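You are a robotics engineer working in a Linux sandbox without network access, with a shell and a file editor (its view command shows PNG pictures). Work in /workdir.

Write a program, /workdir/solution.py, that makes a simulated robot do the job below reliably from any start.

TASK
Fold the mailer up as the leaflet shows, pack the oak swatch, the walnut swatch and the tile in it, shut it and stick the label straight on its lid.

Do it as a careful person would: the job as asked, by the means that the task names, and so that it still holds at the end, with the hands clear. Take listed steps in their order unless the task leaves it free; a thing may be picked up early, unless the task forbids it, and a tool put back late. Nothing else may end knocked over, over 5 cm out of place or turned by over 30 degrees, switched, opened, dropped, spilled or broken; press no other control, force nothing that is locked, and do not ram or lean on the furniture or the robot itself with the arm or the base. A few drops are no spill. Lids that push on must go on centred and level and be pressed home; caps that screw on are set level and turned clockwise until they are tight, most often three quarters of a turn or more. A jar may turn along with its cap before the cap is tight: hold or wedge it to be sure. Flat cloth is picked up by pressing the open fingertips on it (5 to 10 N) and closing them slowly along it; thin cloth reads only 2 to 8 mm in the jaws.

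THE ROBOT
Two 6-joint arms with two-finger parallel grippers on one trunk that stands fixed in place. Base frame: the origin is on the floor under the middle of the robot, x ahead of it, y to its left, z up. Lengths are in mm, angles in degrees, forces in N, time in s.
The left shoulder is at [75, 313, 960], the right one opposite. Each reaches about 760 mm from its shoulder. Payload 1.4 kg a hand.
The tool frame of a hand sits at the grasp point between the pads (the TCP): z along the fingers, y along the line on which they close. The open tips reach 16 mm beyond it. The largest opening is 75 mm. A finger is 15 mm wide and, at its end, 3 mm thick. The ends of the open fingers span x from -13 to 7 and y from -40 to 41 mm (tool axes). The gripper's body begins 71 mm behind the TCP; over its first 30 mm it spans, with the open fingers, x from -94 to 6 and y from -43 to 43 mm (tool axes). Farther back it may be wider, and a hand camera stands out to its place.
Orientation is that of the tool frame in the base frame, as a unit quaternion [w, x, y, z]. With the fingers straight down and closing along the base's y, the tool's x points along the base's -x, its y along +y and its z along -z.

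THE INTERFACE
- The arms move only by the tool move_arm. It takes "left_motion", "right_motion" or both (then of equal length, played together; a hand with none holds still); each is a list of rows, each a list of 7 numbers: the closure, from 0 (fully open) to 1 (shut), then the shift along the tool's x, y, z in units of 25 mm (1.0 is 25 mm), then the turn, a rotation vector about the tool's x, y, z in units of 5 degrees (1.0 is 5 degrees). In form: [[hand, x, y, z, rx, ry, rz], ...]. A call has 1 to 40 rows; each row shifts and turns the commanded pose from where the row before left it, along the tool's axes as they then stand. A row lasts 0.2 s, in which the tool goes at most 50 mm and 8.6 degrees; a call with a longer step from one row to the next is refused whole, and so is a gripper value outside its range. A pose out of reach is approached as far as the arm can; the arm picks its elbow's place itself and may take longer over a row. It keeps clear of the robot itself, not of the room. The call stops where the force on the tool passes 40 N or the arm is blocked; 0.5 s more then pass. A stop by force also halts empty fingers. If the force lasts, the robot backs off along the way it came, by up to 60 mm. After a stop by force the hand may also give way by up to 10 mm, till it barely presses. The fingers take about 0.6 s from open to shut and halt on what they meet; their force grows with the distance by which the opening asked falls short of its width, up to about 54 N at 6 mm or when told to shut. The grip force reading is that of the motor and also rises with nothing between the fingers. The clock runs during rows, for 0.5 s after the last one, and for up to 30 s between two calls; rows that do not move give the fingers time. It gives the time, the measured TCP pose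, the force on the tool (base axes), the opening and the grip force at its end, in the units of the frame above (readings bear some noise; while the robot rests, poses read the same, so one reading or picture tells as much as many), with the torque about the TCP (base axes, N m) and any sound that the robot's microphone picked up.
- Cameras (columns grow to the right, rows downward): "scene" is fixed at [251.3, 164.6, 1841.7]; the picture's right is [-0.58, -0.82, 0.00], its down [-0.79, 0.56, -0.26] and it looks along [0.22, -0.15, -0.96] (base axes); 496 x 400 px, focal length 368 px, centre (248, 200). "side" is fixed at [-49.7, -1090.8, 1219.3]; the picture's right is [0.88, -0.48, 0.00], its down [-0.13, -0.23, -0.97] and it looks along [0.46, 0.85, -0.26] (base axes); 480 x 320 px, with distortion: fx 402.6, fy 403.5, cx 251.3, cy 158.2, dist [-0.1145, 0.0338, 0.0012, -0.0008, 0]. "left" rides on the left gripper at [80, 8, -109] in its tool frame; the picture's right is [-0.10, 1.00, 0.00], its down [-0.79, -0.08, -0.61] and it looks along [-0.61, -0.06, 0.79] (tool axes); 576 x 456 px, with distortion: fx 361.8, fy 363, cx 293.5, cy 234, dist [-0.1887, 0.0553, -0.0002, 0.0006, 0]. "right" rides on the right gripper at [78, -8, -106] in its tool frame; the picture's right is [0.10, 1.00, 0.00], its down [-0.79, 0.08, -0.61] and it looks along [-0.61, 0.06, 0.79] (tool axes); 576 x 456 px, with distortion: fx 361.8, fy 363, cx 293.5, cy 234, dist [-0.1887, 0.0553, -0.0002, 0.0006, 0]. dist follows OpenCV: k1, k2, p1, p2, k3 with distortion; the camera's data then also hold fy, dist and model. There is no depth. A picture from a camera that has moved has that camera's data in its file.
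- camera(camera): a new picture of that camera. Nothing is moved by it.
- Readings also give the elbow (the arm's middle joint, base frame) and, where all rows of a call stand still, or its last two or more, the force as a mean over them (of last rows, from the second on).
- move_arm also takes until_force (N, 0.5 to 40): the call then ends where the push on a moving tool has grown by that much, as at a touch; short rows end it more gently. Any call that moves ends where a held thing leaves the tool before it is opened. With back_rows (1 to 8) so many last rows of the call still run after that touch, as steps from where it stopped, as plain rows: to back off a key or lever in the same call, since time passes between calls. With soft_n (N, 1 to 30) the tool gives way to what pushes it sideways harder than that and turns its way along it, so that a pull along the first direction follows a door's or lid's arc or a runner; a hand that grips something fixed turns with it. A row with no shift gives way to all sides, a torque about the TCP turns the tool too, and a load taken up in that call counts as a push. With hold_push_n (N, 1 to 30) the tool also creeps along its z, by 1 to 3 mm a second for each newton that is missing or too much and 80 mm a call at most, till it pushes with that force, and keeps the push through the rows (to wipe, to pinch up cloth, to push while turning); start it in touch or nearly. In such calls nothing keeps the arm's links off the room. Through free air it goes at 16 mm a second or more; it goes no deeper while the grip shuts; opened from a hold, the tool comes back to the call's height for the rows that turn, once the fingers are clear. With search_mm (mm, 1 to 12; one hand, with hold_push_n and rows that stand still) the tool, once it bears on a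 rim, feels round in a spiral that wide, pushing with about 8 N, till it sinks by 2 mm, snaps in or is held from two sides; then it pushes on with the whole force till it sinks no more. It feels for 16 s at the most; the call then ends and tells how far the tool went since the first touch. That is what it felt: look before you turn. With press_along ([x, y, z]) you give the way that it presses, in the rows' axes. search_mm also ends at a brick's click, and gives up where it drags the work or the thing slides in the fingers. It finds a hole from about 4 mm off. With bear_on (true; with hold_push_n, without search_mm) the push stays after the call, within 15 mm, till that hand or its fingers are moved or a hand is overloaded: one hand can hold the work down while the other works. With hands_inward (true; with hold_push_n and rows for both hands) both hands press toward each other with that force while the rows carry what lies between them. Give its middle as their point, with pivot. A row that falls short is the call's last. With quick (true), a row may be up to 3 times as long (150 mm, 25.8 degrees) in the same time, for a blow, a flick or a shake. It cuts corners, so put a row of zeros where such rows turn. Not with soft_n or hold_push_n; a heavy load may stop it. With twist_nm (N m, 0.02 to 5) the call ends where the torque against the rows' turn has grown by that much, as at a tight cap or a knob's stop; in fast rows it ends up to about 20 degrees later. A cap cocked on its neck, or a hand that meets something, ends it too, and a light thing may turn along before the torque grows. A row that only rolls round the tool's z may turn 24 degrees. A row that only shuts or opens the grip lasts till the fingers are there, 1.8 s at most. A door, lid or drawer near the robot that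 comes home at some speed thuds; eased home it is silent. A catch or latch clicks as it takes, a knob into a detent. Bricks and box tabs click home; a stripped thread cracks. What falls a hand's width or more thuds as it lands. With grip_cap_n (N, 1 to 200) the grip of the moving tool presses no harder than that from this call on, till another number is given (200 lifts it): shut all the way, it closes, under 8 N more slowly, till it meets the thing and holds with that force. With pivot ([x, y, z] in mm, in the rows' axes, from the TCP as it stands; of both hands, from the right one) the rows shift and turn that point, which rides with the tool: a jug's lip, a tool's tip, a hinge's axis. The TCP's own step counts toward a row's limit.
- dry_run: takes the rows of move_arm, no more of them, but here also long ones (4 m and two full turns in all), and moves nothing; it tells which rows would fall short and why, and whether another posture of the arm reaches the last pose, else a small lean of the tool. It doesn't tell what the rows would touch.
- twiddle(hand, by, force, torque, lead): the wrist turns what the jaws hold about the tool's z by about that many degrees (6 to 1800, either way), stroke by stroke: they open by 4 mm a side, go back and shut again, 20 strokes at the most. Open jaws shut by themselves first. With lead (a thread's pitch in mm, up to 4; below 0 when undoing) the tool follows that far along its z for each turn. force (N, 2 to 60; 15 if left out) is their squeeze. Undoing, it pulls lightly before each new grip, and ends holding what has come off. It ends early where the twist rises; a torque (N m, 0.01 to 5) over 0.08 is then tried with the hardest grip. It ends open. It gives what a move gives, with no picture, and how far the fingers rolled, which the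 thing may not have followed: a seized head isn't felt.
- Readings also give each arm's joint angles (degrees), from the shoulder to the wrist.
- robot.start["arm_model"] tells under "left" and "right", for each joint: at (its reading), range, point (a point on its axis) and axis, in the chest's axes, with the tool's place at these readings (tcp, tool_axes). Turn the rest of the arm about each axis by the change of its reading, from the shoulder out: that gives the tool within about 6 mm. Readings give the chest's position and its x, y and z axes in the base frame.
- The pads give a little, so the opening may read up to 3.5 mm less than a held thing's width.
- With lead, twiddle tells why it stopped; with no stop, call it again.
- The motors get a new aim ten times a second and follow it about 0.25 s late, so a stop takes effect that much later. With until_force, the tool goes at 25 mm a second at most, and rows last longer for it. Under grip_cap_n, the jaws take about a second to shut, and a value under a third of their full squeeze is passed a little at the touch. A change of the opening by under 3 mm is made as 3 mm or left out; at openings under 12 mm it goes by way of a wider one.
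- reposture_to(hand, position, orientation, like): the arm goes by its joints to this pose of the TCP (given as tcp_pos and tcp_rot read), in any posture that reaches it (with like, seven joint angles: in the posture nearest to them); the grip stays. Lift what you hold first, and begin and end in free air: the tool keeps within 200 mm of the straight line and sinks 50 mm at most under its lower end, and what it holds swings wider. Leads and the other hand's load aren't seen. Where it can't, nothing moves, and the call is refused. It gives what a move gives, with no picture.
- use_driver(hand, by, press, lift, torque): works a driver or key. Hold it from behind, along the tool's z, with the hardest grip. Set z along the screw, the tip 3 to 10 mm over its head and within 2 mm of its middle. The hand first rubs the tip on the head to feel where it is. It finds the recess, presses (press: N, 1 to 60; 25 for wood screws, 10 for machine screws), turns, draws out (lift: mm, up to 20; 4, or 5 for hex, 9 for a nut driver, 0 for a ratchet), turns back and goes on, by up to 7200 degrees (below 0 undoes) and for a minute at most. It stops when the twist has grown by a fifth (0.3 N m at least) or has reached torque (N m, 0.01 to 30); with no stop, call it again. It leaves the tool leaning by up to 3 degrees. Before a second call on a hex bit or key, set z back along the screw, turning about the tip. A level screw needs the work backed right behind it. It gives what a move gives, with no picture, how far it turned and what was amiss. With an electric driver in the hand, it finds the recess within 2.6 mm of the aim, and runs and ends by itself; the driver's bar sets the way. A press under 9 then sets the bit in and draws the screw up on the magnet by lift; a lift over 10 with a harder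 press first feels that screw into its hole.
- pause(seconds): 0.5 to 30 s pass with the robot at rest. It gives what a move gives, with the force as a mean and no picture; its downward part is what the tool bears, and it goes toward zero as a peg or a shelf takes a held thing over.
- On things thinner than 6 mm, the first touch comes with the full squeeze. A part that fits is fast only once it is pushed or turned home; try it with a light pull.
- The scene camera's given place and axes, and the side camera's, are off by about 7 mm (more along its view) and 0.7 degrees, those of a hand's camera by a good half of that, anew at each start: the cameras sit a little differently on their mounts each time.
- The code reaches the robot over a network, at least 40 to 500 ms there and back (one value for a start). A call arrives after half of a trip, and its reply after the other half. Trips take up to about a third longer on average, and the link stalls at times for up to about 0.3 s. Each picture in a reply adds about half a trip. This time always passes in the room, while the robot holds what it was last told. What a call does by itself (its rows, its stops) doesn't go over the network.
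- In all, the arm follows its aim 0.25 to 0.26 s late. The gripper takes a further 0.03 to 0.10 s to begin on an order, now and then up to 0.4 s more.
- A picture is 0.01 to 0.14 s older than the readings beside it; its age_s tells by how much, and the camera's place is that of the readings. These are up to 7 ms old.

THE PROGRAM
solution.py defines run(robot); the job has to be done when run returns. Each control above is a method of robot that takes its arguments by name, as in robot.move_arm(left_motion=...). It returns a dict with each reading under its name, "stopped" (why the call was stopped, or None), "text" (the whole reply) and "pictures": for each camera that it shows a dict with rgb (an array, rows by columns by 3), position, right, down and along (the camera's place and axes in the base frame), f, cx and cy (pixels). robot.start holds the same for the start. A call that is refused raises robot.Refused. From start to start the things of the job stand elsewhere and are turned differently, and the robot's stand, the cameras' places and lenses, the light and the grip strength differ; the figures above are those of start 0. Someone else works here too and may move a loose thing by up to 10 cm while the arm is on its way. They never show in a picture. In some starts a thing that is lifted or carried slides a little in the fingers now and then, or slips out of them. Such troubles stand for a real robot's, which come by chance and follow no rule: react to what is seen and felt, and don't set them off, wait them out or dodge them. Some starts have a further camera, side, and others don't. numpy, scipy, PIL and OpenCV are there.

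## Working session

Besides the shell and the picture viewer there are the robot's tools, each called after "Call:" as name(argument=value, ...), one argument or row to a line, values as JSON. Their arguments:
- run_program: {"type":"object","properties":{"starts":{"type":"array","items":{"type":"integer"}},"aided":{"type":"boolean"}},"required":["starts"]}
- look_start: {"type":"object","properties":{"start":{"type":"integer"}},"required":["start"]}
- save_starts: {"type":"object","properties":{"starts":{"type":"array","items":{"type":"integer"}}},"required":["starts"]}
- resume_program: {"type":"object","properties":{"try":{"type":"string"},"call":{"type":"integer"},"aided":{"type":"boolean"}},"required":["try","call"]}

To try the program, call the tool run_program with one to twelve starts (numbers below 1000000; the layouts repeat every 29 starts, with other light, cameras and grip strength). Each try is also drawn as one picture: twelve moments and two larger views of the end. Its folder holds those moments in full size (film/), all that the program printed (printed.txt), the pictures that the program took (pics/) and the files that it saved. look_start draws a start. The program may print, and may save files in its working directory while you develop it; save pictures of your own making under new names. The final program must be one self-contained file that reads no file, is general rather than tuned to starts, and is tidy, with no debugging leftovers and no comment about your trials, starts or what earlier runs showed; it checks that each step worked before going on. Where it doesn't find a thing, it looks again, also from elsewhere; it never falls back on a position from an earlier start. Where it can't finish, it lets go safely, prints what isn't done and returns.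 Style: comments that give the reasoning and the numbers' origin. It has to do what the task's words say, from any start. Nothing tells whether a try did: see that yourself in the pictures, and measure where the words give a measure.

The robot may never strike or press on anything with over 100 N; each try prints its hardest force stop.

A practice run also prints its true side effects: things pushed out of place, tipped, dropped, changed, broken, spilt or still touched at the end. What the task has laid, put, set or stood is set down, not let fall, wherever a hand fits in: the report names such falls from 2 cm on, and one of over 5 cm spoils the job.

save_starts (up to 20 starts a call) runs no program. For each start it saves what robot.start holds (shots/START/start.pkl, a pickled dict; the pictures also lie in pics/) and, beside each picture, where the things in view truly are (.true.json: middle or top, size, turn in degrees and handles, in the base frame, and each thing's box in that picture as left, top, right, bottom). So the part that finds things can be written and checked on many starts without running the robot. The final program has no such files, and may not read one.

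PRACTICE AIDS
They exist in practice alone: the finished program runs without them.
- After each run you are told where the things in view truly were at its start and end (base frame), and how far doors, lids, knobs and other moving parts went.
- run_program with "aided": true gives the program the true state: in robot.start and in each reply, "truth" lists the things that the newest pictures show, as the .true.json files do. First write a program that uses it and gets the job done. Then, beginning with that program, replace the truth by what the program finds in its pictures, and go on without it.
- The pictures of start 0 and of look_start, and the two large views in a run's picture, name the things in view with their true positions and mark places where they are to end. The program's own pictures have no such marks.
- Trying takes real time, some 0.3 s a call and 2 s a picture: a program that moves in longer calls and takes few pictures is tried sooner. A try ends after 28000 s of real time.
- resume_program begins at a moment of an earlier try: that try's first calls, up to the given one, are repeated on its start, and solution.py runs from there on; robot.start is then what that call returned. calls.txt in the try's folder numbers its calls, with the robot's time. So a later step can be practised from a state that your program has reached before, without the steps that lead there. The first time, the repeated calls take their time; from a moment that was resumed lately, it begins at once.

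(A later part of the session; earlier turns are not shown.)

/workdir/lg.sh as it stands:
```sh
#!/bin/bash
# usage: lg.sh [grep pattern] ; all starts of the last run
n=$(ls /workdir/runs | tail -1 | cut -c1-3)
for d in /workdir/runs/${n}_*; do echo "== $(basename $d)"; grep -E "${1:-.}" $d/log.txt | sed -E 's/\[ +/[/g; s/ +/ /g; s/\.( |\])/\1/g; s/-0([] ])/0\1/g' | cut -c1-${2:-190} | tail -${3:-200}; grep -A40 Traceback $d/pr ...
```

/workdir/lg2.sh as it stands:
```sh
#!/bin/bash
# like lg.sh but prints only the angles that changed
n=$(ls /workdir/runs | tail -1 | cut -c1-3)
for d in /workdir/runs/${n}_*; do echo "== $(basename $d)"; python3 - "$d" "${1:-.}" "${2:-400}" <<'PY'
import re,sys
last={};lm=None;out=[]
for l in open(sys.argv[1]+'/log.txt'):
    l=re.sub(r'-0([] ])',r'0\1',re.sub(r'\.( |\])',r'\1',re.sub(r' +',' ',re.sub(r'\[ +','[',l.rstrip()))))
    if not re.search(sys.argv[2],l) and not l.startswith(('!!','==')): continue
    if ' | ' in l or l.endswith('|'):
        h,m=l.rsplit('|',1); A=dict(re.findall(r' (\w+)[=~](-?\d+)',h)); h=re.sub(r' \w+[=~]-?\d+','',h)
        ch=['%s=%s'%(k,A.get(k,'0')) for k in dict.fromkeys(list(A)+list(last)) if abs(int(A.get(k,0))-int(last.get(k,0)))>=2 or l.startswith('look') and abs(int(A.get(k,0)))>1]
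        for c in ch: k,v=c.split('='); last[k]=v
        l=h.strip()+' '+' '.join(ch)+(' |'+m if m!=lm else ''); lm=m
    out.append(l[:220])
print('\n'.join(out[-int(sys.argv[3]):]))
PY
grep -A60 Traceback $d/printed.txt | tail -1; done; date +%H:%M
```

Call:
resume_program(
  try="043_start0",
  call=243,
  aided=true,
)

```text
start 0: the program ran to its end; ended at 501 s after 31 calls; force stops 0; side effects: none; picture: runs/045_start0/film.png
truly, at the start (base frame, mm): mailer middle [438.0, -3.0, 741.0], turned -88.0 degrees; oak swatch middle [640.0, 194.0, 748.0], turned 129.0 degrees; mailer inside top [442.0, -2.0, 743.0], turned -88.0 degrees; walnut swatch middle [683.0, 360.0, 748.0], turned 10.0 degrees; tile middle [446.0, 298.0, 748.0], turned 61.0 degrees; label middle [642.0, -330.0, 815.0], turned -105.0 degrees; mailer front wall middle [350.0, -5.0, 741.0], turned to -0.0 degrees (shut 90.0, open 0.0); mailer right front ear middle [355.0, -120.0, 741.0], turned to -0.0 degrees (shut 90.0, open 0.0); mailer left front ear middle [348.0, 110.0, 741.0], turned to -0.0 degrees (shut 90.0, open 0.0); mailer right outer wall middle [442.0, -127.0, 741.0], turned to -0.0 degrees (shut 90.0, open 0.0); mailer right wall top middle [443.0, -162.0, 741.0], turned to 0.0 degrees (shut 90.0, open 0.0); mailer right inner wall middle [444.0, -197.0, 741.0], turned to 0.0 degrees (shut 90.0, open 0.0); mailer left outer wall middle [434.0, 122.0, 741.0], turned to -0.0 degrees (shut 90.0, open 0.0); mailer back wall middle [526.0, 0.0, 741.0], turned to -0.0 degrees (shut 90.0, open 0.0); mailer right back ear middle [528.0, -115.0, 741.0], turned to 0.0 degrees (shut 90.0, open 0.0); mailer left wall top middle [433.0, 157.0, 741.0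], turned to 0.0 degrees (shut 90.0, open 0.0)
truly, at the end (base frame, mm): mailer middle [418.0, 73.0, 741.0], turned -89.0 degrees; oak swatch middle [585.0, 346.0, 748.0], turned -175.0 degrees; mailer inside top [422.0, 73.0, 743.0], turned -89.0 degrees; walnut swatch middle [683.0, 360.0, 748.0], turned 10.0 degrees; tile middle [512.0, 419.0, 748.0], turned 13.0 degrees; label middle [642.0, -330.0, 815.0], turned -105.0 degrees; mailer left wall top middle [417.0, 163.0, 804.0], turned to 92.9 degrees (shut 90.0, open 0.0); mailer left outer wall middle [417.0, 166.0, 773.0], turned to 89.6 degrees (shut 90.0, open 0.0); mailer left inner wall middle [417.0, 159.0, 773.0], turned to 86.5 degrees (shut 90.0, open 0.0); mailer left lid wing middle [509.0, 179.0, 845.0], turned to 0.3 degrees (shut 90.0, open 0.0); mailer right inner wall middle [420.0, -121.0, 743.0], turned to 0.2 degrees (shut 90.0, open 0.0); mailer front wall middle [362.0, 72.0, 773.0], turned to 91.1 degrees (shut 90.0, open 0.0); mailer right wall top middle [420.0, -87.0, 742.0], turned to -0.3 degrees (shut 90.0, open 0.0); mailer lid middle [511.0, 74.0, 845.0], turned to -43.7 degrees (shut 90.0, open 0.0); mailer back wall middle [474.0, 74.0, 773.0], turned to 90.9 degrees (shut 90.0, open 0.0); mailer right outer wall middle [419.0, -52.0, 742.0], turned to 0.6 degrees (shut 90.0, open 0.0)
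truly, parts that move: mailer front wall turns from 90 (shut) to 0 (open) degrees: -0 at the start, -0 to 91.2 on the way, 91.1 at the end; mailer right front ear turns from 90 (shut) to 0 (open) degrees: -0 at the start, -0 to 87.9 on the way, 87.8 at the end; mailer left front ear turns from 90 (shut) to 0 (open) degrees: -0 at the start, -0 to 90 on the way, 89.5 at the end; mailer right outer wall turns from 90 (shut) to 0 (open) degrees: -0 at the start, -0 to 0.8 on the way, 0.6 at the end; mailer right wall top turns from 90 (shut) to 0 (open) degrees: 0 at the start, -0.3 to 0 on the way, -0.3 at the end; mailer right inner wall turns from 90 (shut) to 0 (open) degrees: 0 at the start, 0 to 0.2 on the way, 0.2 at the end; mailer left outer wall turns from 90 (shut) to 0 (open) degrees: -0 at the start, -0 to 90.4 on the way, 89.6 at the end; mailer back wall turns from 90 (shut) to 0 (open) degrees: -0 at the start, -0 to 90.9 on the way, 90.9 at the end
```

```bash
cd /workdir && ./lg2.sh; ls runs/$(ls runs | tail -1)/pics | tail -5
```

```text
== 045_start0
#244 run l [-91 -1 23] e[-1 -1 -1] F[1 1 8] o9 F=91 B=92 RFe=88 LFe=90 RBe=90 LBe=90 Lo=90 Lt=71 Li=109 lid=-44 tuck=9 | 419 74 742 y-89 t0
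#245 run l [-90 -1 24] e[0 0 0] F[0 0 19] o9 Lt=74 Li=106
#246 run l [-91 -4 15] e[-1 -3 -10] F[1 1 13] o10 Lt=77 Li=103 | 418 73 742 y-89 t0
['t: 461.1', "left joints allow a turn about the tool's z of: [140.0, -100", 'stops so far: 1']
#247 let_go l [-90 -4 12] e[1 0 -2] F[1 2 -1] o30 
#248 let_go l [-92 -6 80] e[-1 -2 -4] F[0 -1 -1] o30 
#249 run l [-91 -6 80] e[0 -2 -4] F[0 0 0] o30 
look F=91 B=91 RFe=88 LFe=90 RBe=90 LBe=90 Lo=90 Lt=76 Li=103 lid=-44 tuck=9
#252 press l [-87 32 77] e[1 0 4] F[1 -1 3] o0 
#253 settled l [-87 31 73] e[1 -1 -1] F[0 -2 1] o0 
!! #254 heard click, click
!! #254 heard: click, click
#254 press l [-87 31 68] e[1 -1 0] F[0 -2 11] o0 Lt=81 Li=99
#255 run l [-87 31 68] e[1 -1 0] F[0 -2 17] o0 Lt=89 Li=91
#256 run l [-86 31 68] e[2 -1 0] F[1 0 22] o0 Lt=94 Li=86
#257 run l [-86 32 69] e[2 0 2] F[0 -2 27] o0 
#258 lift_off l [-86 31 105] e[0 0 -4] F[0 2 -1] o0 
#260 press l [-87 -18 77] e[1 0 4] F[1 -1 0] o0  | 418 73 741 y-89 t0
#261 settled l [-89 -18 72] e[-1 0 -1] F[0 0 0] o0 
#262 press l [-89 -19 66] e[-1 -1 -1] F[-1 -3 11] o0  | 418 73 742 y-89 t0
#263 run l [-89 -19 67] e[-1 -1 -1] F[-1 -2 15] o0  | 418 73 741 y-89 t0
#264 run l [-88 -18 68] e[0 0 0] F[-1 -1 21] o0 
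#265 run l [-88 -18 68] e[0 0 1] F[-1 -2 27] o0 
#266 lift_off l [-90 -19 105] e[-2 0 -3] F[2 4 -1] o0  | 418 73 742 y-89 t0
#267 let_go r [89 20 39] e[0 -1 -1] F[0 1 0] o30 RBe=88 | 418 73 741 y-89 t0
#268 let_go r [94 16 83] e[4 -4 -7] F[3 -3 -2] o30 
look F=91 B=91 RFe=88 LFe=90 RBe=88 LBe=90 Lo=90 Lt=93 Li=86 lid=-44 tuck=9
look F=91 B=91 RFe=88 LFe=90 RBe=88 LBe=90 Lo=90 Lt=93 Li=86 lid=-44 tuck=9
== saved one at call 274 t 500.7
01:48
320_scene.png
322_left.json
322_left.png
324_scene.json
324_scene.png
```

```bash
cd /workdir && ls && wc -l src/*.py && cat src/a_geom.py src/b_arm.py
```

```text
avg.py
cache
cal.py
cal2.py
e1.py
e10.py
e11.py
e12.py
e13.py
e14.py
e15.py
e16.py
e17.py
e18.py
e19.py
e2.py
e20.py
e21.py
e22.py
e23.py
e24.py
e3.py
e4.py
e5.py
e6.py
e7.py
e8.py
e9.py
kin.py
last.sh
lg.sh
lg2.sh
lib0.py
mk.sh
mock.py
mont.py
off.py
p1.py
p2.py
pics
runs
shots
solution.py
src
start0
t.py
v
   67 src/a_geom.py
  275 src/b_arm.py
  173 src/c_model.py
  227 src/d_vision.py
  184 src/e_shape.py
  100 src/g_hands.py
  174 src/h_move.py
  162 src/i_fold.py
  108 src/x_dev.py
 1470 total
import numpy as np
import cv2
from scipy.optimize import least_squares

# ---------------------------------------------------------------- geometry
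# Lengths in mm, angles in degrees, forces in N.

X, Y, Z = np.eye(3)


class Trouble(Exception):
    """A step that could not be done."""


def vec(*numbers):
    return np.array(numbers, float)


def norm(v):
    return float(np.linalg.norm(v))


def unit(v):
    return np.asarray(v, float) / norm(v)


def sin(angle):
    return np.sin(np.radians(angle))


def cos(angle):
    return np.cos(np.radians(angle))


def bearing(v):
    return float(np.degrees(np.arctan2(v[1], v[0])))


def wrap(angle, period=360):
    return (angle + period / 2) % period - period / 2


def turn(rotvec):
    """Rotation matrix of a rotation vector."""
    return cv2.Rodrigues(np.radians(np.asarray(rotvec, float)))[0]


def rotvec(R):
    """Rotation vector of a matrix (by way of the quaternion, which stays exact for small turns)."""
    v = vec(R[2, 1] - R[1, 2], R[0, 2] - R[2, 0], R[1, 0] - R[0, 1])
    angle = np.arctan2(norm(v), np.trace(R) - 1)
    if angle > 3:
        return np.degrees(cv2.Rodrigues(R)[0].ravel())
    return np.degrees(angle) * v / max(norm(v), 1e-12)


def from_quaternion(q):
    half = np.degrees(np.arctan2(norm(q[1:]), q[0]))
    return turn(2 * half * np.array(q[1:]) / max(norm(q[1:]), 1e-12))


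def tool(heading, tilt=0, lean=0):
    """Tool axes, fingers down, with the camera behind and the jaws closing across the heading.

    tilt swings the tips toward the heading, lean swings them to its left (along the jaws)."""
    return turn(Z * heading) @ turn(X * lean) @ turn(-Y * tilt) @ np.diag([-1.0, 1.0, -1.0])


# ---------------------------------------------------------------- the arms

# Link lengths and joint ranges as robot.start["arm_model"] gives them.
UPPER_ARM, FOREARM, WRIST, HAND, CRANK = 264.0, (245.0, 60.0), 74.0, 166.3, 44.0
JOINT_RANGE = np.array([[-148, 173], [-88, 118], [15, 175], [-88, 88], [2, 178], [-118, 118]], float)
JOINT_STIFFNESS = np.radians([80, 80, 80, 12, 12, 12])    # N m a degree, from push against sag
LOAD_FLEX = 1.3                 # a link's give under a push, against that fitted for its own weight
TIP = vec(0, 0, 16)             # the middle between the fingertips, from the TCP
TIP_HALF = 7.0                  # half a fingertip's width
FULL_OPENING = 75.0

# What the readings are off by, found anew in every run: joint zeros (6), give of the links under
# their weight (6), turn (3) and shift (3) of the shoulder, turn (3) and shift (3) of the camera.
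ERROR_USUAL = np.r_[np.zeros(6), 0, .05, .05, .5, .7, 0, 0, -1, 0, 0, 0, 4, np.zeros(6)]
ERROR_SPREAD = np.r_[1, 1, 1, 3, 3, 3, .01, .1, .1, .4, .5, .01, .7, .7, .7, 12, 8, 8, .4, .4, .4, 5, 5, 7]


class Pose:
    """A place for the fingertips, with the jaws' opening and the push and moment they are to exert there."""

    def __init__(self, p, R, opening=0.0, push=(0, 0, 0), moment=(0, 0, 0)):
        self.p, self.R, self.opening = np.array(p, float), R, opening
        self.push, self.moment = np.array(push, float), np.array(moment, float)

    def but(self, shift=(0, 0, 0), opening=None, push=(0, 0, 0), moment=(0, 0, 0)):
        return Pose(self.p + shift, self.R, self.opening if opening is None else opening, push, moment)

    def back(self, distance, opening=None):
        return self.but(-distance * self.R[:, 2], opening)

    def swung(self, centre, turned):
        """This pose turned about a point by a rotation vector."""
        R = turn(turned)
        return Pose(centre + R @ (self.p - centre), R @ self.R, self.opening)

    def toward(self, other, t):
        p, opening, push, moment = (getattr(self, name) * (1 - t) + getattr(other, name) * t
                                    for name in ("p", "opening", "push", "moment"))
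        return Pose(p, self.R @ turn(t * rotvec(self.R.T @ other.R)), opening, push, moment)


class Arm:
    """One arm's kinematics, as read by its motors and as they truly are."""

    def __init__(self, name):
        self.name = name
        self.side = 1 if name == "left" else -1
        self.shoulder = vec(60, 300 * self.side, 960)
        self.error = ERROR_USUAL.copy()
        self.q = None           # joint readings
        self.aim = None         # TCP pose last commanded
        self.goal = None        # the Pose that this was meant to give
        self.trim = np.zeros(6)  # added to the joints' aim against friction and load
        self.opening = FULL_OPENING

    def home(self):
        """Out of the other arm's and the scene camera's way."""
        return Pose((290, self.side * 360, 930), tool(-self.side * 20, 10))

    def outward(self, p):
        """The heading from the shoulder to p, and how far that is."""
        return bearing(p - self.shoulder), norm((p - self.shoulder)[:2])

    def chain(self, q):
        """TCP, tool axes and each joint's point and axis."""
        s = -self.side
        R, p = np.eye(3), self.shoulder
        links = (vec(20, 0, 0), Z * UPPER_ARM, vec(FOREARM[0], 0, FOREARM[1]), X * WRIST, X * 0,
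                 vec(HAND, 0, -CRANK))
        points, axes = [], []
        for axis, angle, link in zip((s * Z, Y, Y, Y, -s * Z, s * X), q - vec(0, 0, 90, 0, 90, 0), links):
            points.append(p)
            axes.append(R @ axis)
            R = R @ turn(axis * angle)
            p = p + R @ link
        return p, R @ np.array([-Z, Y, X]).T, np.array(points), np.array(axes)

    def joints(self, p, R):
        """Joint angles that put the TCP there, elbow up; None if it is too far."""
        z = R[:, 2]
        centre = p - HAND * z - CRANK * R[:, 0] - self.shoulder
        swing = bearing(centre)
        out, across = vec(cos(swing), sin(swing), 0), vec(-sin(swing), cos(swing), 0)
        link = z - across * (z @ across)
        if norm(link) < 1e-3:
            return None
        link = unit(link)
        wrist = centre - WRIST * link
        reach, fore = vec(wrist @ out - 20, wrist[2]), norm(FOREARM)
        d = norm(reach)
        if not 60 < d < UPPER_ARM + fore - 0.01:
            return None
        at_shoulder = np.degrees(np.arccos((UPPER_ARM ** 2 + d * d - fore ** 2) / (2 * UPPER_ARM * d)))
        at_elbow = np.degrees(np.arccos((UPPER_ARM ** 2 + fore ** 2 - d * d) / (2 * UPPER_ARM * fore)))
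        lift = 90 - bearing(reach) - at_shoulder
        elbow = 180 + bearing(FOREARM) - at_elbow
        pitch = wrap(bearing((link @ out, -link[2])) - lift - elbow + 90)
        yaw = bearing((z @ link, z @ across))
        rest = np.cross(across, link)
        roll = bearing((rest @ R[:, 0], np.cross(rest, R[:, 0]) @ z))
        s = -self.side
        return vec(s * swing, lift, elbow, pitch, 90 - s * yaw, s * roll)

    def weight_torques(self, q):
        """N m on each joint from about a kilogram each at the elbow, the wrist and the hand."""
        p, R, points, axes = self.chain(q)
        masses = ((points[2], 12, 2), (points[3], 10, 3), (p - R @ vec(CRANK, 0, 90), 9, 6))
        torques = np.zeros(6)
        for place, weight, count in masses:
            torques[:count] += (np.cross(place - points, -Z * weight) * axes).sum(1)[:count] / 1000
        return torques

    def truly(self, q, error=None, torques=None):
        """Where the TCP and the tool axes truly are at these readings."""
        e = self.error if error is None else error
        torques = self.weight_torques(q) if torques is None else torques
        p, R = self.chain(q + e[:6] + e[6:12] * torques)[:2]
        tilt, middle = turn(e[12:15]), vec(400, 0, 800)
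        return middle + tilt @ (p - middle) + e[15:18], tilt @ R

    def solve(self, pose, spare=1.0):
        """The readings at which the fingertips truly are at the pose; None if out of reach."""
        e = self.error
        tilt, middle = turn(e[12:15]), vec(400, 0, 800)
        q = self.joints(middle + tilt.T @ (pose.p - pose.R @ TIP - e[15:18] - middle), tilt.T @ pose.R)
        if q is None:
            return None
        q = q - e[:6] - e[6:12] * self.weight_torques(q)
        return q if self.leeway(q) >= spare else None

    @staticmethod
    def leeway(q):
        return float(min((q - JOINT_RANGE[:, 0]).min(), (JOINT_RANGE[:, 1] - q).min()))

    def load_torques(self, q, pose):
        """N m with which the joints exert the pose's push and moment."""
        p, R, points, axes = self.chain(q)
        return (np.cross(axes, p + R @ TIP - points) @ pose.push + axes @ pose.moment) / 1000

    def flex(self, q, pose):
        """Degrees by which the links give under that load, unseen by the motors."""
        return LOAD_FLEX * self.error[6:12] * self.load_torques(q, pose)

    def yielding(self, q, pose):
        """How far the soft joints must be aimed beyond q to exert that load."""
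        return self.load_torques(q, pose) / JOINT_STIFFNESS + self.flex(q, pose)

    def at(self):
        """The fingertips' true pose now."""
        p, R = self.truly(self.q - (self.flex(self.q, self.goal) if self.goal else 0))
        return Pose(p + R @ TIP, R, self.opening)


class Body:
    """Both arms: turns poses of the fingertips into rows and keeps track of the readings."""

    def __init__(self, robot):
        self.robot = robot
        self.left, self.right = self.arms = Arm("left"), Arm("right")
        self.read(robot.start)
        for arm in self.arms:
            self.anchor(arm)

    def other(self, arm):
        return self.right if arm is self.left else self.left

    def read(self, reply):
        self.reply = reply
        for arm in self.arms:
            arm.read_pose = np.array(reply[arm.name + "_tcp_pos"]), from_quaternion(reply[arm.name + "_tcp_rot"])
            arm.q = np.delete(reply[arm.name + "_joint angles"], 2)
            arm.opening = reply[arm.name + "_opening"]

    @staticmethod
    def anchor(arm):
        """Rows count from the last commanded pose; after a stop that is where the hand stands."""
        opening, arm.goal = arm.goal.opening if arm.goal else arm.opening, None
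        arm.aim, arm.goal, arm.trim = arm.read_pose, arm.at().but(opening=opening), np.zeros(6)

    def play(self, tracks, rest=0, **options):
        """Send each arm through its list of (joint aims, opening). True if nothing stopped it."""
        count = max(len(track) for track in tracks.values()) + rest
        for first in range(0, count, 40):
            motions = {}
            for arm, track in tracks.items():
                rows = motions[arm.name + "_motion"] = []
                for i in range(first, min(first + 40, count)):
                    q, opening = track[min(i, len(track) - 1)]
                    (p0, R0), (p1, R1) = arm.aim, arm.chain(q)[:2]
                    closure = float(np.clip(1 - opening / FULL_OPENING, 0, 1))
                    rows.append([closure, *(R0.T @ (p1 - p0) / 25).tolist(), *(rotvec(R0.T @ R1) / 5).tolist()])
                    arm.aim = p1, R1
            self.read(self.robot.move_arm(**motions, **options))
            short = [arm for arm in tracks
                     if any(arm.name in key and "out of reach" in key for key in self.reply)]
            if self.reply["stopped"] or short:
                for arm in self.arms if self.reply["stopped"] else short:
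                    self.anchor(arm)
                return False
        return True

    def track(self, arm, poses, step):
        """Joint aims along straight lines through the poses, at most step mm a row."""
        track, here = [], arm.goal
        q = arm.joints(*arm.aim)
        for goal in poses:
            count = int(np.ceil(max(1, norm(goal.p - here.p) / step, norm(rotvec(here.R.T @ goal.R)) / 7,
                                    norm(goal.push - here.push) / 5)))
            for i in range(1, count + 1):
                pose = here.toward(goal, i / count)
                aim = arm.solve(pose, spare=0)
                if aim is None:
                    raise Trouble("the %s hand can't reach %s" % (arm.name, np.round(pose.p)))
                aim = aim + arm.yielding(aim, pose) + arm.trim
                track += [(a, pose.opening) for a in self.between(arm, q, aim)]
                q = aim
            here = goal
        arm.goal = here
        return track

    @staticmethod
    def between(arm, q0, q1, step=45, angle=8):
        """Joint aims from q0 to q1, close enough for the limits of a row (50 mm, 8.6 degrees)."""
        count = 1
        while True:
            aims = [q0 + (q1 - q0) * i / count for i in range(count + 1)]
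            poses = [arm.chain(q)[:2] for q in aims]
            worst = max(max(norm(b[0] - a[0]) / step, norm(rotvec(a[1].T @ b[1])) / angle)
                        for a, b in zip(poses, poses[1:]))
            if worst <= 1:
                return aims[1:]
            count = max(count + 1, int(np.ceil(count * worst)))

    def move(self, arm, *poses, step=25, rest=0, **options):
        """Straight lines through the poses."""
        return self.play({arm: self.track(arm, poses, step)}, rest, **options)

    def move_both(self, goals, step=25, rest=0):
        """Straight lines for each arm, in step with each other."""
        tracks = {arm: self.track(arm, poses, step) for arm, poses in goals.items()}
        count = max(map(len, tracks.values()))
        return self.play({arm: [track[i * len(track) // count] for i in range(count)]
                          for arm, track in tracks.items()}, rest)

    def swing(self, arm, *poses, rest=0):
        """Through free air by the joints, which can't run into a joint's limit on the way."""
        q, track = arm.joints(*arm.aim), []
        for pose in poses:
            aim = arm.solve(pose, spare=0)
            if aim is None:
                raise Trouble("the %s hand can't reach %s" % (arm.name, np.round(pose.p)))
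            track += [(a, pose.opening) for a in self.between(arm, q, aim)]
            q = aim
        arm.goal, arm.trim = poses[-1], np.zeros(6)
        return self.play({arm: track}, rest)

    def settle(self, *arms, within=1.2, rounds=4, only=np.eye(3), most=25):
        """Aim beyond the goal by what friction and load keep the tips short of it; returns what is left.

        Tips that bear on something are only corrected along the given directions."""
        def miss(arm):
            return np.transpose(only) @ (only @ (arm.goal.p - arm.at().p))

        for _ in range(rounds):
            short = {arm: miss(arm) for arm in arms if norm(miss(arm)) > within}
            for arm, way in short.items():
                here = arm.at()
                wanted = arm.solve(Pose(here.p + way * min(1, most / norm(way)), arm.goal.R), spare=-3)
                now = arm.solve(here, spare=-3)
                if wanted is not None and now is not None:
                    arm.trim = arm.trim + wanted - now
            if not short or not self.move_both({arm: [arm.goal] for arm in short}, rest=1):
                break
        return max(norm(miss(arm)) for arm in arms)
```

```bash
cd /workdir && cat src/c_model.py src/e_shape.py
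```

```text
# ---------------------------------------------------------------- the mailer
# Its own axes, from the middle of its floor: u to the right as seen from the front wall, v toward
# the lid, w up. The die-cut outline was traced from close pictures of the flat blank.

CARD = 2.6                      # thickness
HALF_LENGTH, HALF_WIDTH, WALL = 93.3, 56.5, 63.2       # between the creases
EAR_HINGE, WING_HINGE, LID_HINGE, TUCK_HINGE = 90.0, 82.0, 119.7, 229.3
SIDE_EDGE, FRONT_EDGE, TUCK_EDGE = 225.0, -119.0, 286.0


def both_halves(right_half):
    return right_half + [(-u, v) for u, v in reversed(right_half)]


def panels():
    """name: (parent, a point of its crease, the flat direction away from that crease, outline)"""
    found = {
        "floor": (None, (0, 0), (0, 1), both_halves([(93.3, -56.5), (93.3, 56.5)])),
        "front": ("floor", (0, -56.5), (0, -1),
                  both_halves([(0.1, -109), (5, -110.3), (8.7, -114), (10, -119), (90, -119), (90, -56.5)])),
        "back": ("floor", (0, 56.5), (0, 1), both_halves([(90, 56.5), (90, 119.7)])),
        "lid": ("back", (0, LID_HINGE), (0, 1), both_halves([(82, LID_HINGE), (82, TUCK_HINGE)])),
        "tuck": ("lid", (0, TUCK_HINGE), (0, 1),
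                 both_halves([(77, TUCK_HINGE), (77, 265), (74, 275), (66, 283), (55, 286)])),
    }
    ear = [(90, 59.5), (142, 59.5), (142, 102), (118, 116), (90, 117.5)]
    for side, s in (("right", 1), ("left", -1)):
        for name, parent, crease, outline in (
                ("front ear", "front", 90, [(u, -v) for u, v in ear]),
                ("back ear", "back", 90, ear),
                ("outer", "floor", 93.3, [(93.3, -57), (156.4, -57), (156.4, 57), (93.3, 57)]),
                ("top", side + " outer", 156.4, [(156.4, -55), (163.1, -55), (163.1, 55), (156.4, 55)]),
                ("inner", side + " top", 163.1,
                 [(163.1, -53.5), (225, -50.5), (225, -39), (227, -39), (227, -19), (225, -19), (225, 19),
                  (227, 19), (227, 39), (225, 39), (225, 50.5), (163.1, 53.5)]),
                ("wing", "lid", 82, [(82, 122), (98, 128), (112, 138), (124, 152), (136, 170), (137, 204),
                                     (82, 223)])):
            found[side + " " + name] = (parent, (s * crease, 0), (s, 0), [(s * u, v) for u, v in outline])
    return found


PANELS = panels()
NAMES = list(PANELS)
CREASES = NAMES[1:]


def panel_map():
    """Which panel each square millimetre of the flat blank belongs to (-1: none)."""
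    grid = np.full((440, 480), -1, np.int16)
    for i, name in enumerate(NAMES):
        corners = np.round((np.array(PANELS[name][3]) + (240, 130)) * 16).astype(np.int32)
        cv2.fillPoly(grid, [corners], i, shift=4)
    return grid


def outline_points(spacing=5):
    """Points along each panel's rim: their panel, flat place and outward direction."""
    owner, places, normals = [], [], []
    for i, name in enumerate(NAMES):
        corners = np.array(PANELS[name][3], float)
        sense = np.sign(cv2.contourArea(corners.astype(np.float32), oriented=True))
        for a, b in zip(corners, np.roll(corners, -1, 0)):
            count = int(round(norm(b - a) / spacing))
            for k in range(count):
                along = unit(b - a)
                owner.append(i)
                places.append([*(a + (b - a) * (k + .5) / count), 0])
                normals.append([sense * along[1], -sense * along[0], 0])
    return np.array(owner), np.array(places), np.array(normals)


PANEL_MAP = panel_map()
RIM_OWNER, RIM_PLACE, RIM_NORMAL = outline_points()


class Mailer:
    """Where the mailer lies and how far each crease is folded (0 flat, 90 as in the finished box)."""

    def __init__(self, origin, yaw, angles=None):
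        self.origin, self.yaw = np.array(origin, float), float(yaw)     # origin lies on the table top
        self.angles = dict.fromkeys(CREASES, 0.0) | dict(angles or {})
        self.axes = turn(Z * yaw)

    def folded(self, angles):
        return Mailer(self.origin, self.yaw, self.angles | angles)

    def shifted(self, dx, dy, dyaw):
        return Mailer(self.origin + (dx, dy, 0), self.yaw + dyaw, self.angles)

    def toward(self, other, t):
        return Mailer(self.origin + (other.origin - self.origin) * t, self.yaw + (other.yaw - self.yaw) * t,
                      self.angles)

    def point(self, u, v, w=0.0):
        return self.origin + self.axes @ (u, v, w)

    def own(self, p):
        return (p - self.origin) @ self.axes

    def pose(self, place, heading, tilt=0, lean=0, opening=0.0, push=(0, 0, 0)):
        """A pose in the mailer's axes; heading 0 points from the front wall to the lid, 90 to the left."""
        return Pose(self.point(*place), tool(self.yaw + 90 + heading, tilt, lean), opening, self.axes @ push)

    def frames(self):
        """For each panel, the turn and shift that take its flat middle plane to the room."""
        frames = {"floor": (self.axes, self.origin + Z * CARD / 2)}
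        for name in CREASES:
            parent, crease, away, _ = PANELS[name]
            fold, crease = turn(vec(away[1], -away[0], 0) * self.angles[name]), vec(*crease, 0)
            R, t = frames[parent]
            frames[name] = R @ fold, t + R @ (crease - fold @ crease)
        return np.array([frames[n][0] for n in NAMES]), np.array([frames[n][1] for n in NAMES])

    def on(self, name, u, v, w=0.0):
        """Where a point of the flat blank has got to with its panel; w is toward the inside face."""
        R, t = self.frames()
        i = NAMES.index(name)
        return R[i] @ (u, v, w) + t[i]

    def hit(self, eye, rays):
        """The first panel that each ray meets (-1: none) and how far along the ray."""
        first, nearest = np.full(len(rays), -1), np.full(len(rays), np.inf)
        for i, (R, t) in enumerate(zip(*self.frames())):
            start, way = (eye - t) @ R, rays @ R
            far = -start[2] / np.where(np.abs(way[:, 2]) < 1e-9, 1e-9, way[:, 2])
            cell = np.clip(start[:2] + far[:, None] * way[:, :2] + (240.5, 130.5), 0, (479, 439)).astype(int)
            met = (PANEL_MAP[cell[:, 1], cell[:, 0]] == i) & (far > 0) & (far < nearest)
            first[met], nearest[met] = i, far[met]
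        return first, nearest


class Crease:
    """Places and hand poses about one crease. Angles count from the panel's flat position.

    facing (1 or -1) says whether the hand faces along the crease's u or v, or against it."""

    def __init__(self, mailer, name, facing=1):
        parent, point, away, _ = PANELS[name]
        R, t = (each[NAMES.index(parent)] for each in mailer.frames())
        self.origin, self.out, self.up = R @ (*point, 0) + t, R @ (*away, 0), R[:, 2]
        self.along = R @ (abs(away[1]), abs(away[0]), 0)
        self.ahead, self.axis = facing * self.along, np.cross(self.out, self.up)

    def radial(self, angle):
        return cos(angle) * self.out + sin(angle) * self.up

    def flat(self, along, out, up=0.0):
        return self.origin + along * self.along + out * self.out + up * self.up

    def polar(self, along, radius, angle, inward=0.0):
        return self.flat(along, 0) + radius * self.radial(angle) + inward * self.radial(angle + 90)

    def own(self, p):
        """Along the crease, distance from it and angle about it."""
        along, out, up = (p - self.origin) @ np.array([self.along, self.out, self.up]).T
        return vec(along, np.hypot(out, up), bearing((out, up)))

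    def pose(self, p, angle, tilt, opening=0.0, finger=0, push=(0, 0, 0)):
        """Fingers parallel to the panel at that angle, pointing at the crease and tilted ahead.

        At p is the leading corner of the inner fingertip (finger 1), of the outer one (-1) or between them."""
        z = cos(tilt) * -self.radial(angle) + sin(tilt) * self.ahead
        x = cos(tilt) * -self.ahead - sin(tilt) * self.radial(angle)
        to_finger = finger * opening / 2 * self.radial(angle + 90)
        return Pose(p - to_finger - TIP_HALF * np.sign(tilt) * x, np.array([x, np.cross(z, x), z]).T, opening,
                    push, np.cross(to_finger, push))


def flap_depth(name):
    """From a panel's crease to its far edge, without the inner walls' tabs."""
    _, point, away, outline = PANELS[name]
    return float(((np.array(outline) - point) @ away).max()) - 2 * ("inner" in name)

# ---------------------------------------------------------------- room for the hands

# A finger's sections from its tip up, measured in side views: tool z, its back in x, its thickness.
FINGER = ((16, -8, 3), (3, -18, 6), (-10, -28, 9), (-19, -37, 13), (-28, -47, 19), (-37, -66, 26),
          (-45, -94, 33), (-58, -94, 33))
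# The hand as balls (x, y, z, radius) in tool axes: the shut fingers; the body, wrist and camera.
FINGER_BALLS = np.array([(x, side * (y + 1e-6), z, 0) for z, back, thick in FINGER for side in (-1, 1)
                         for x in np.linspace(back, 7, 2 + int((7 - back) / 12))
                         for y in np.linspace(0, thick, 2 + int(thick / 12))])
BODY_BALLS = np.array([(x, y, -72, 12) for x in np.linspace(-84, -4, 6) for y in np.linspace(-42, 42, 6)]
                      + [(-CRANK, 0, z, 31) for z in range(-95, -200, -20)] + [(-80, y, -92, 14) for y in (-16, 16)]
                      + [(x, 0, -120, 5) for x in range(-10, 80, 10)] + [(90, y, -117, 19) for y in (-8, 8)], float)
SAMPLE = vec(70, 45, 16)
ELBOW_BENT = 28     # a straighter arm reads small torques as large forces, and is stopped


def finger_points(opening):
    """Points on both fingers, from the middle between their tips, in tool axes."""
    return FINGER_BALLS[:, :3] - TIP + np.outer(np.sign(FINGER_BALLS[:, 1]), Y) * max(opening, 0) / 2


def arm_balls(arm, q, opening):
    """Fingers, hand, wrist and forearm as balls in the room."""
    read, _, points, axes = arm.chain(q)
    p, R = arm.truly(q)
    points = points + p - read
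    motor = [[*(points[4] + arm.side * axes[4] * d), 38] for d in (0, 20, 40, 58)]
    links = [[*(points[3] + (other - points[3]) * t), 40]
             for other, steps in ((points[4], (.5,)), (points[2], (0, .15, .3, .45, .6, .8, 1))) for t in steps]
    return np.vstack([np.c_[p + (finger_points(opening) + TIP) @ R.T, FINGER_BALLS[:, 3]],
                      np.c_[p + BODY_BALLS[:, :3] @ R.T, BODY_BALLS[:, 3]], motor, links])


def ball_gap(a, b):
    """The least distance between two sets of balls."""
    square = (a[:, :3] ** 2).sum(1)[:, None] + (b[:, :3] ** 2).sum(1) - 2 * a[:, :3] @ b[:, :3].T
    return float((np.sqrt(np.maximum(square, 0)) - a[:, 3:] - b[:, 3]).min())


class Box:
    def __init__(self, centre, size, axes=np.eye(3)):
        self.centre, self.half, self.axes = np.array(centre, float), np.array(size, float) / 2, axes

    @property
    def yaw(self):
        return bearing(self.axes[:, 0])

    def distance(self, points):
        """From the box's surface; below zero inside."""
        beyond = np.abs((points - self.centre) @ self.axes) - self.half
        return np.linalg.norm(np.maximum(beyond, 0), axis=-1) + np.minimum(beyond.max(-1), 0)

    def gap(self, balls):
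        return float((self.distance(balls[:, :3]) - balls[:, 3]).min())


# The beam that the arms stand on, 20 mm larger all round: the robot keeps clear of it by its own readings.
BEAM = Box((30, 0, 803), (280, 920, 104))


class Sheet:
    """One of the mailer's panels where it stands."""

    BEYOND = [cv2.distanceTransform((PANEL_MAP != i).astype(np.uint8), cv2.DIST_L2, 5) for i in range(len(NAMES))]

    def __init__(self, index, axes, shift):
        self.beyond, self.axes, self.shift = self.BEYOND[index], axes, shift

    def gap(self, balls):
        u, v, w = ((balls[:, :3] - self.shift) @ self.axes + (240.5, 130.5, 0)).T
        column, row = np.clip(u, 0, 479), np.clip(v, 0, 439)
        aside = self.beyond[row.astype(int), column.astype(int)] + np.hypot(u - column, v - row)
        return float((np.hypot(aside, w) - CARD / 2 - balls[:, 3]).min())


def sheets(mailer):
    return {name: Sheet(i, R, t) for i, (name, R, t) in enumerate(zip(NAMES, *mailer.frames()))}


class Room:
    """What the hands have to keep clear of, and ways round it."""

    def __init__(self, body):
        self.body = body
        self.table = None       # a Box
        self.things = {}        # name: Box of the feeder, the leaflet and the samples
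        self.mailer = None

    @property
    def top(self):
        return self.table.centre[2] + self.table.half[2]

    @property
    def edge(self):
        return self.table.centre[0] - self.table.half[0]

    def obstacles(self, mailer=None):
        mailer = mailer or self.mailer
        return {"table": self.table} | self.things | (sheets(mailer) if mailer else {})

    def other_balls(self, arm, pose=None):
        """The other arm as it stands, or as it would at the pose."""
        other = self.body.other(arm)
        q = other.solve(pose, spare=-3) if pose else other.q
        return arm_balls(other, q, (pose or other).opening)

    @staticmethod
    def clearance(arm, q, opening, boxes, other, touching=()):
        """The arm's least distance from anything; its fingers may touch what touching names."""
        balls = arm_balls(arm, q, opening)
        gaps = [BEAM.gap(balls[:-6]) + 15, ball_gap(balls, other) - 5]
        gaps += [box.gap(balls[len(FINGER_BALLS) * (name in touching):]) for name, box in boxes.items()]
        return min(gaps)

    def margin(self, arm, poses, touching=(), beside=None, boxes=None):
        """The least clearance over the poses; a degree of a joint's leeway counts as 4 mm."""
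        boxes, other, least = boxes or self.obstacles(), self.other_balls(arm, beside), np.inf
        for pose in poses:
            q = arm.solve(pose, spare=0)
            if q is None:
                return -np.inf
            aim = q + arm.yielding(q, pose)
            least = min(least, 4 * arm.leeway(q), 4 * arm.leeway(aim), min(q[2], aim[2]) - ELBOW_BENT,
                        self.clearance(arm, q, pose.opening, boxes, other, touching))
            if pose.push.any():
                least = min(least, self.clearance(arm, aim, pose.opening, {}, other))
        return least

    def way_clearance(self, arm, poses, boxes, other, enough):
        """The least clearance on a swing through the poses, leaving out its very ends."""
        q, way = arm.q, []
        for pose in poses:
            aim = arm.solve(pose)
            if aim is None:
                return -np.inf
            way += [(a, pose.opening) for a in self.body.between(arm, q, aim, step=22, angle=10)]
            q = aim
        least = np.inf
        for q, opening in way[:-1]:
            least = min(least, self.clearance(arm, q, max(opening, arm.opening), boxes, other))
            if least < enough:
                break
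        return least

    def travel(self, arm, pose, without=()):
        """Swing through free air to the pose, by the first way that is well clear or else the clearest."""
        boxes = {name: box for name, box in self.obstacles().items() if name not in without}
        other, here = self.other_balls(arm), arm.at().but(opening=arm.goal.opening)

        def raised(end, height):
            """Above that end of the way; drawn in toward the shoulder where it would be out of reach."""
            inward = unit((arm.shoulder - end.p) * (1, 1, 0))
            for drawn in (0, 20, 40, 70):
                over = end.but(Z * max(height - end.p[2], 0) + inward * drawn)
                if arm.solve(over) is not None:
                    break
            return over

        ways = [[pose]]
        for height in self.top + vec(70, 120, 170, 230):
            ways += [[raised(here, height), raised(pose, height), pose]]
        rest = arm.home().but(opening=pose.opening)
        for height in self.top + vec(120, 200):
            ways += [[raised(here, height), rest, raised(pose, height), pose]]
        best, chosen = 3, None
        for way in ways:
            clearance = self.way_clearance(arm, way, boxes, other, best)
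            if clearance > best + 2 * bool(chosen):
                best, chosen = clearance, way
            if best >= 22:
                break
        if not chosen:
            raise Trouble("no free way for the %s hand" % arm.name)
        if not self.body.swing(arm, *chosen, rest=1):
            raise Trouble("the %s hand met something on its way" % arm.name)


def bearing_on(point, R, way, opening=0.0, force=0.0):
    """The pose in which the fingertips' foremost corner along that way is at the point and pushes."""
    corners = finger_points(opening)[FINGER_BALLS[:, 2] == TIP[2]] @ R.T
    ahead = corners @ way
    corner = corners[ahead > ahead.max() - .3].mean(0)
    return Pose(point - corner, R, opening, force * way, np.cross(corner, force * way))
```

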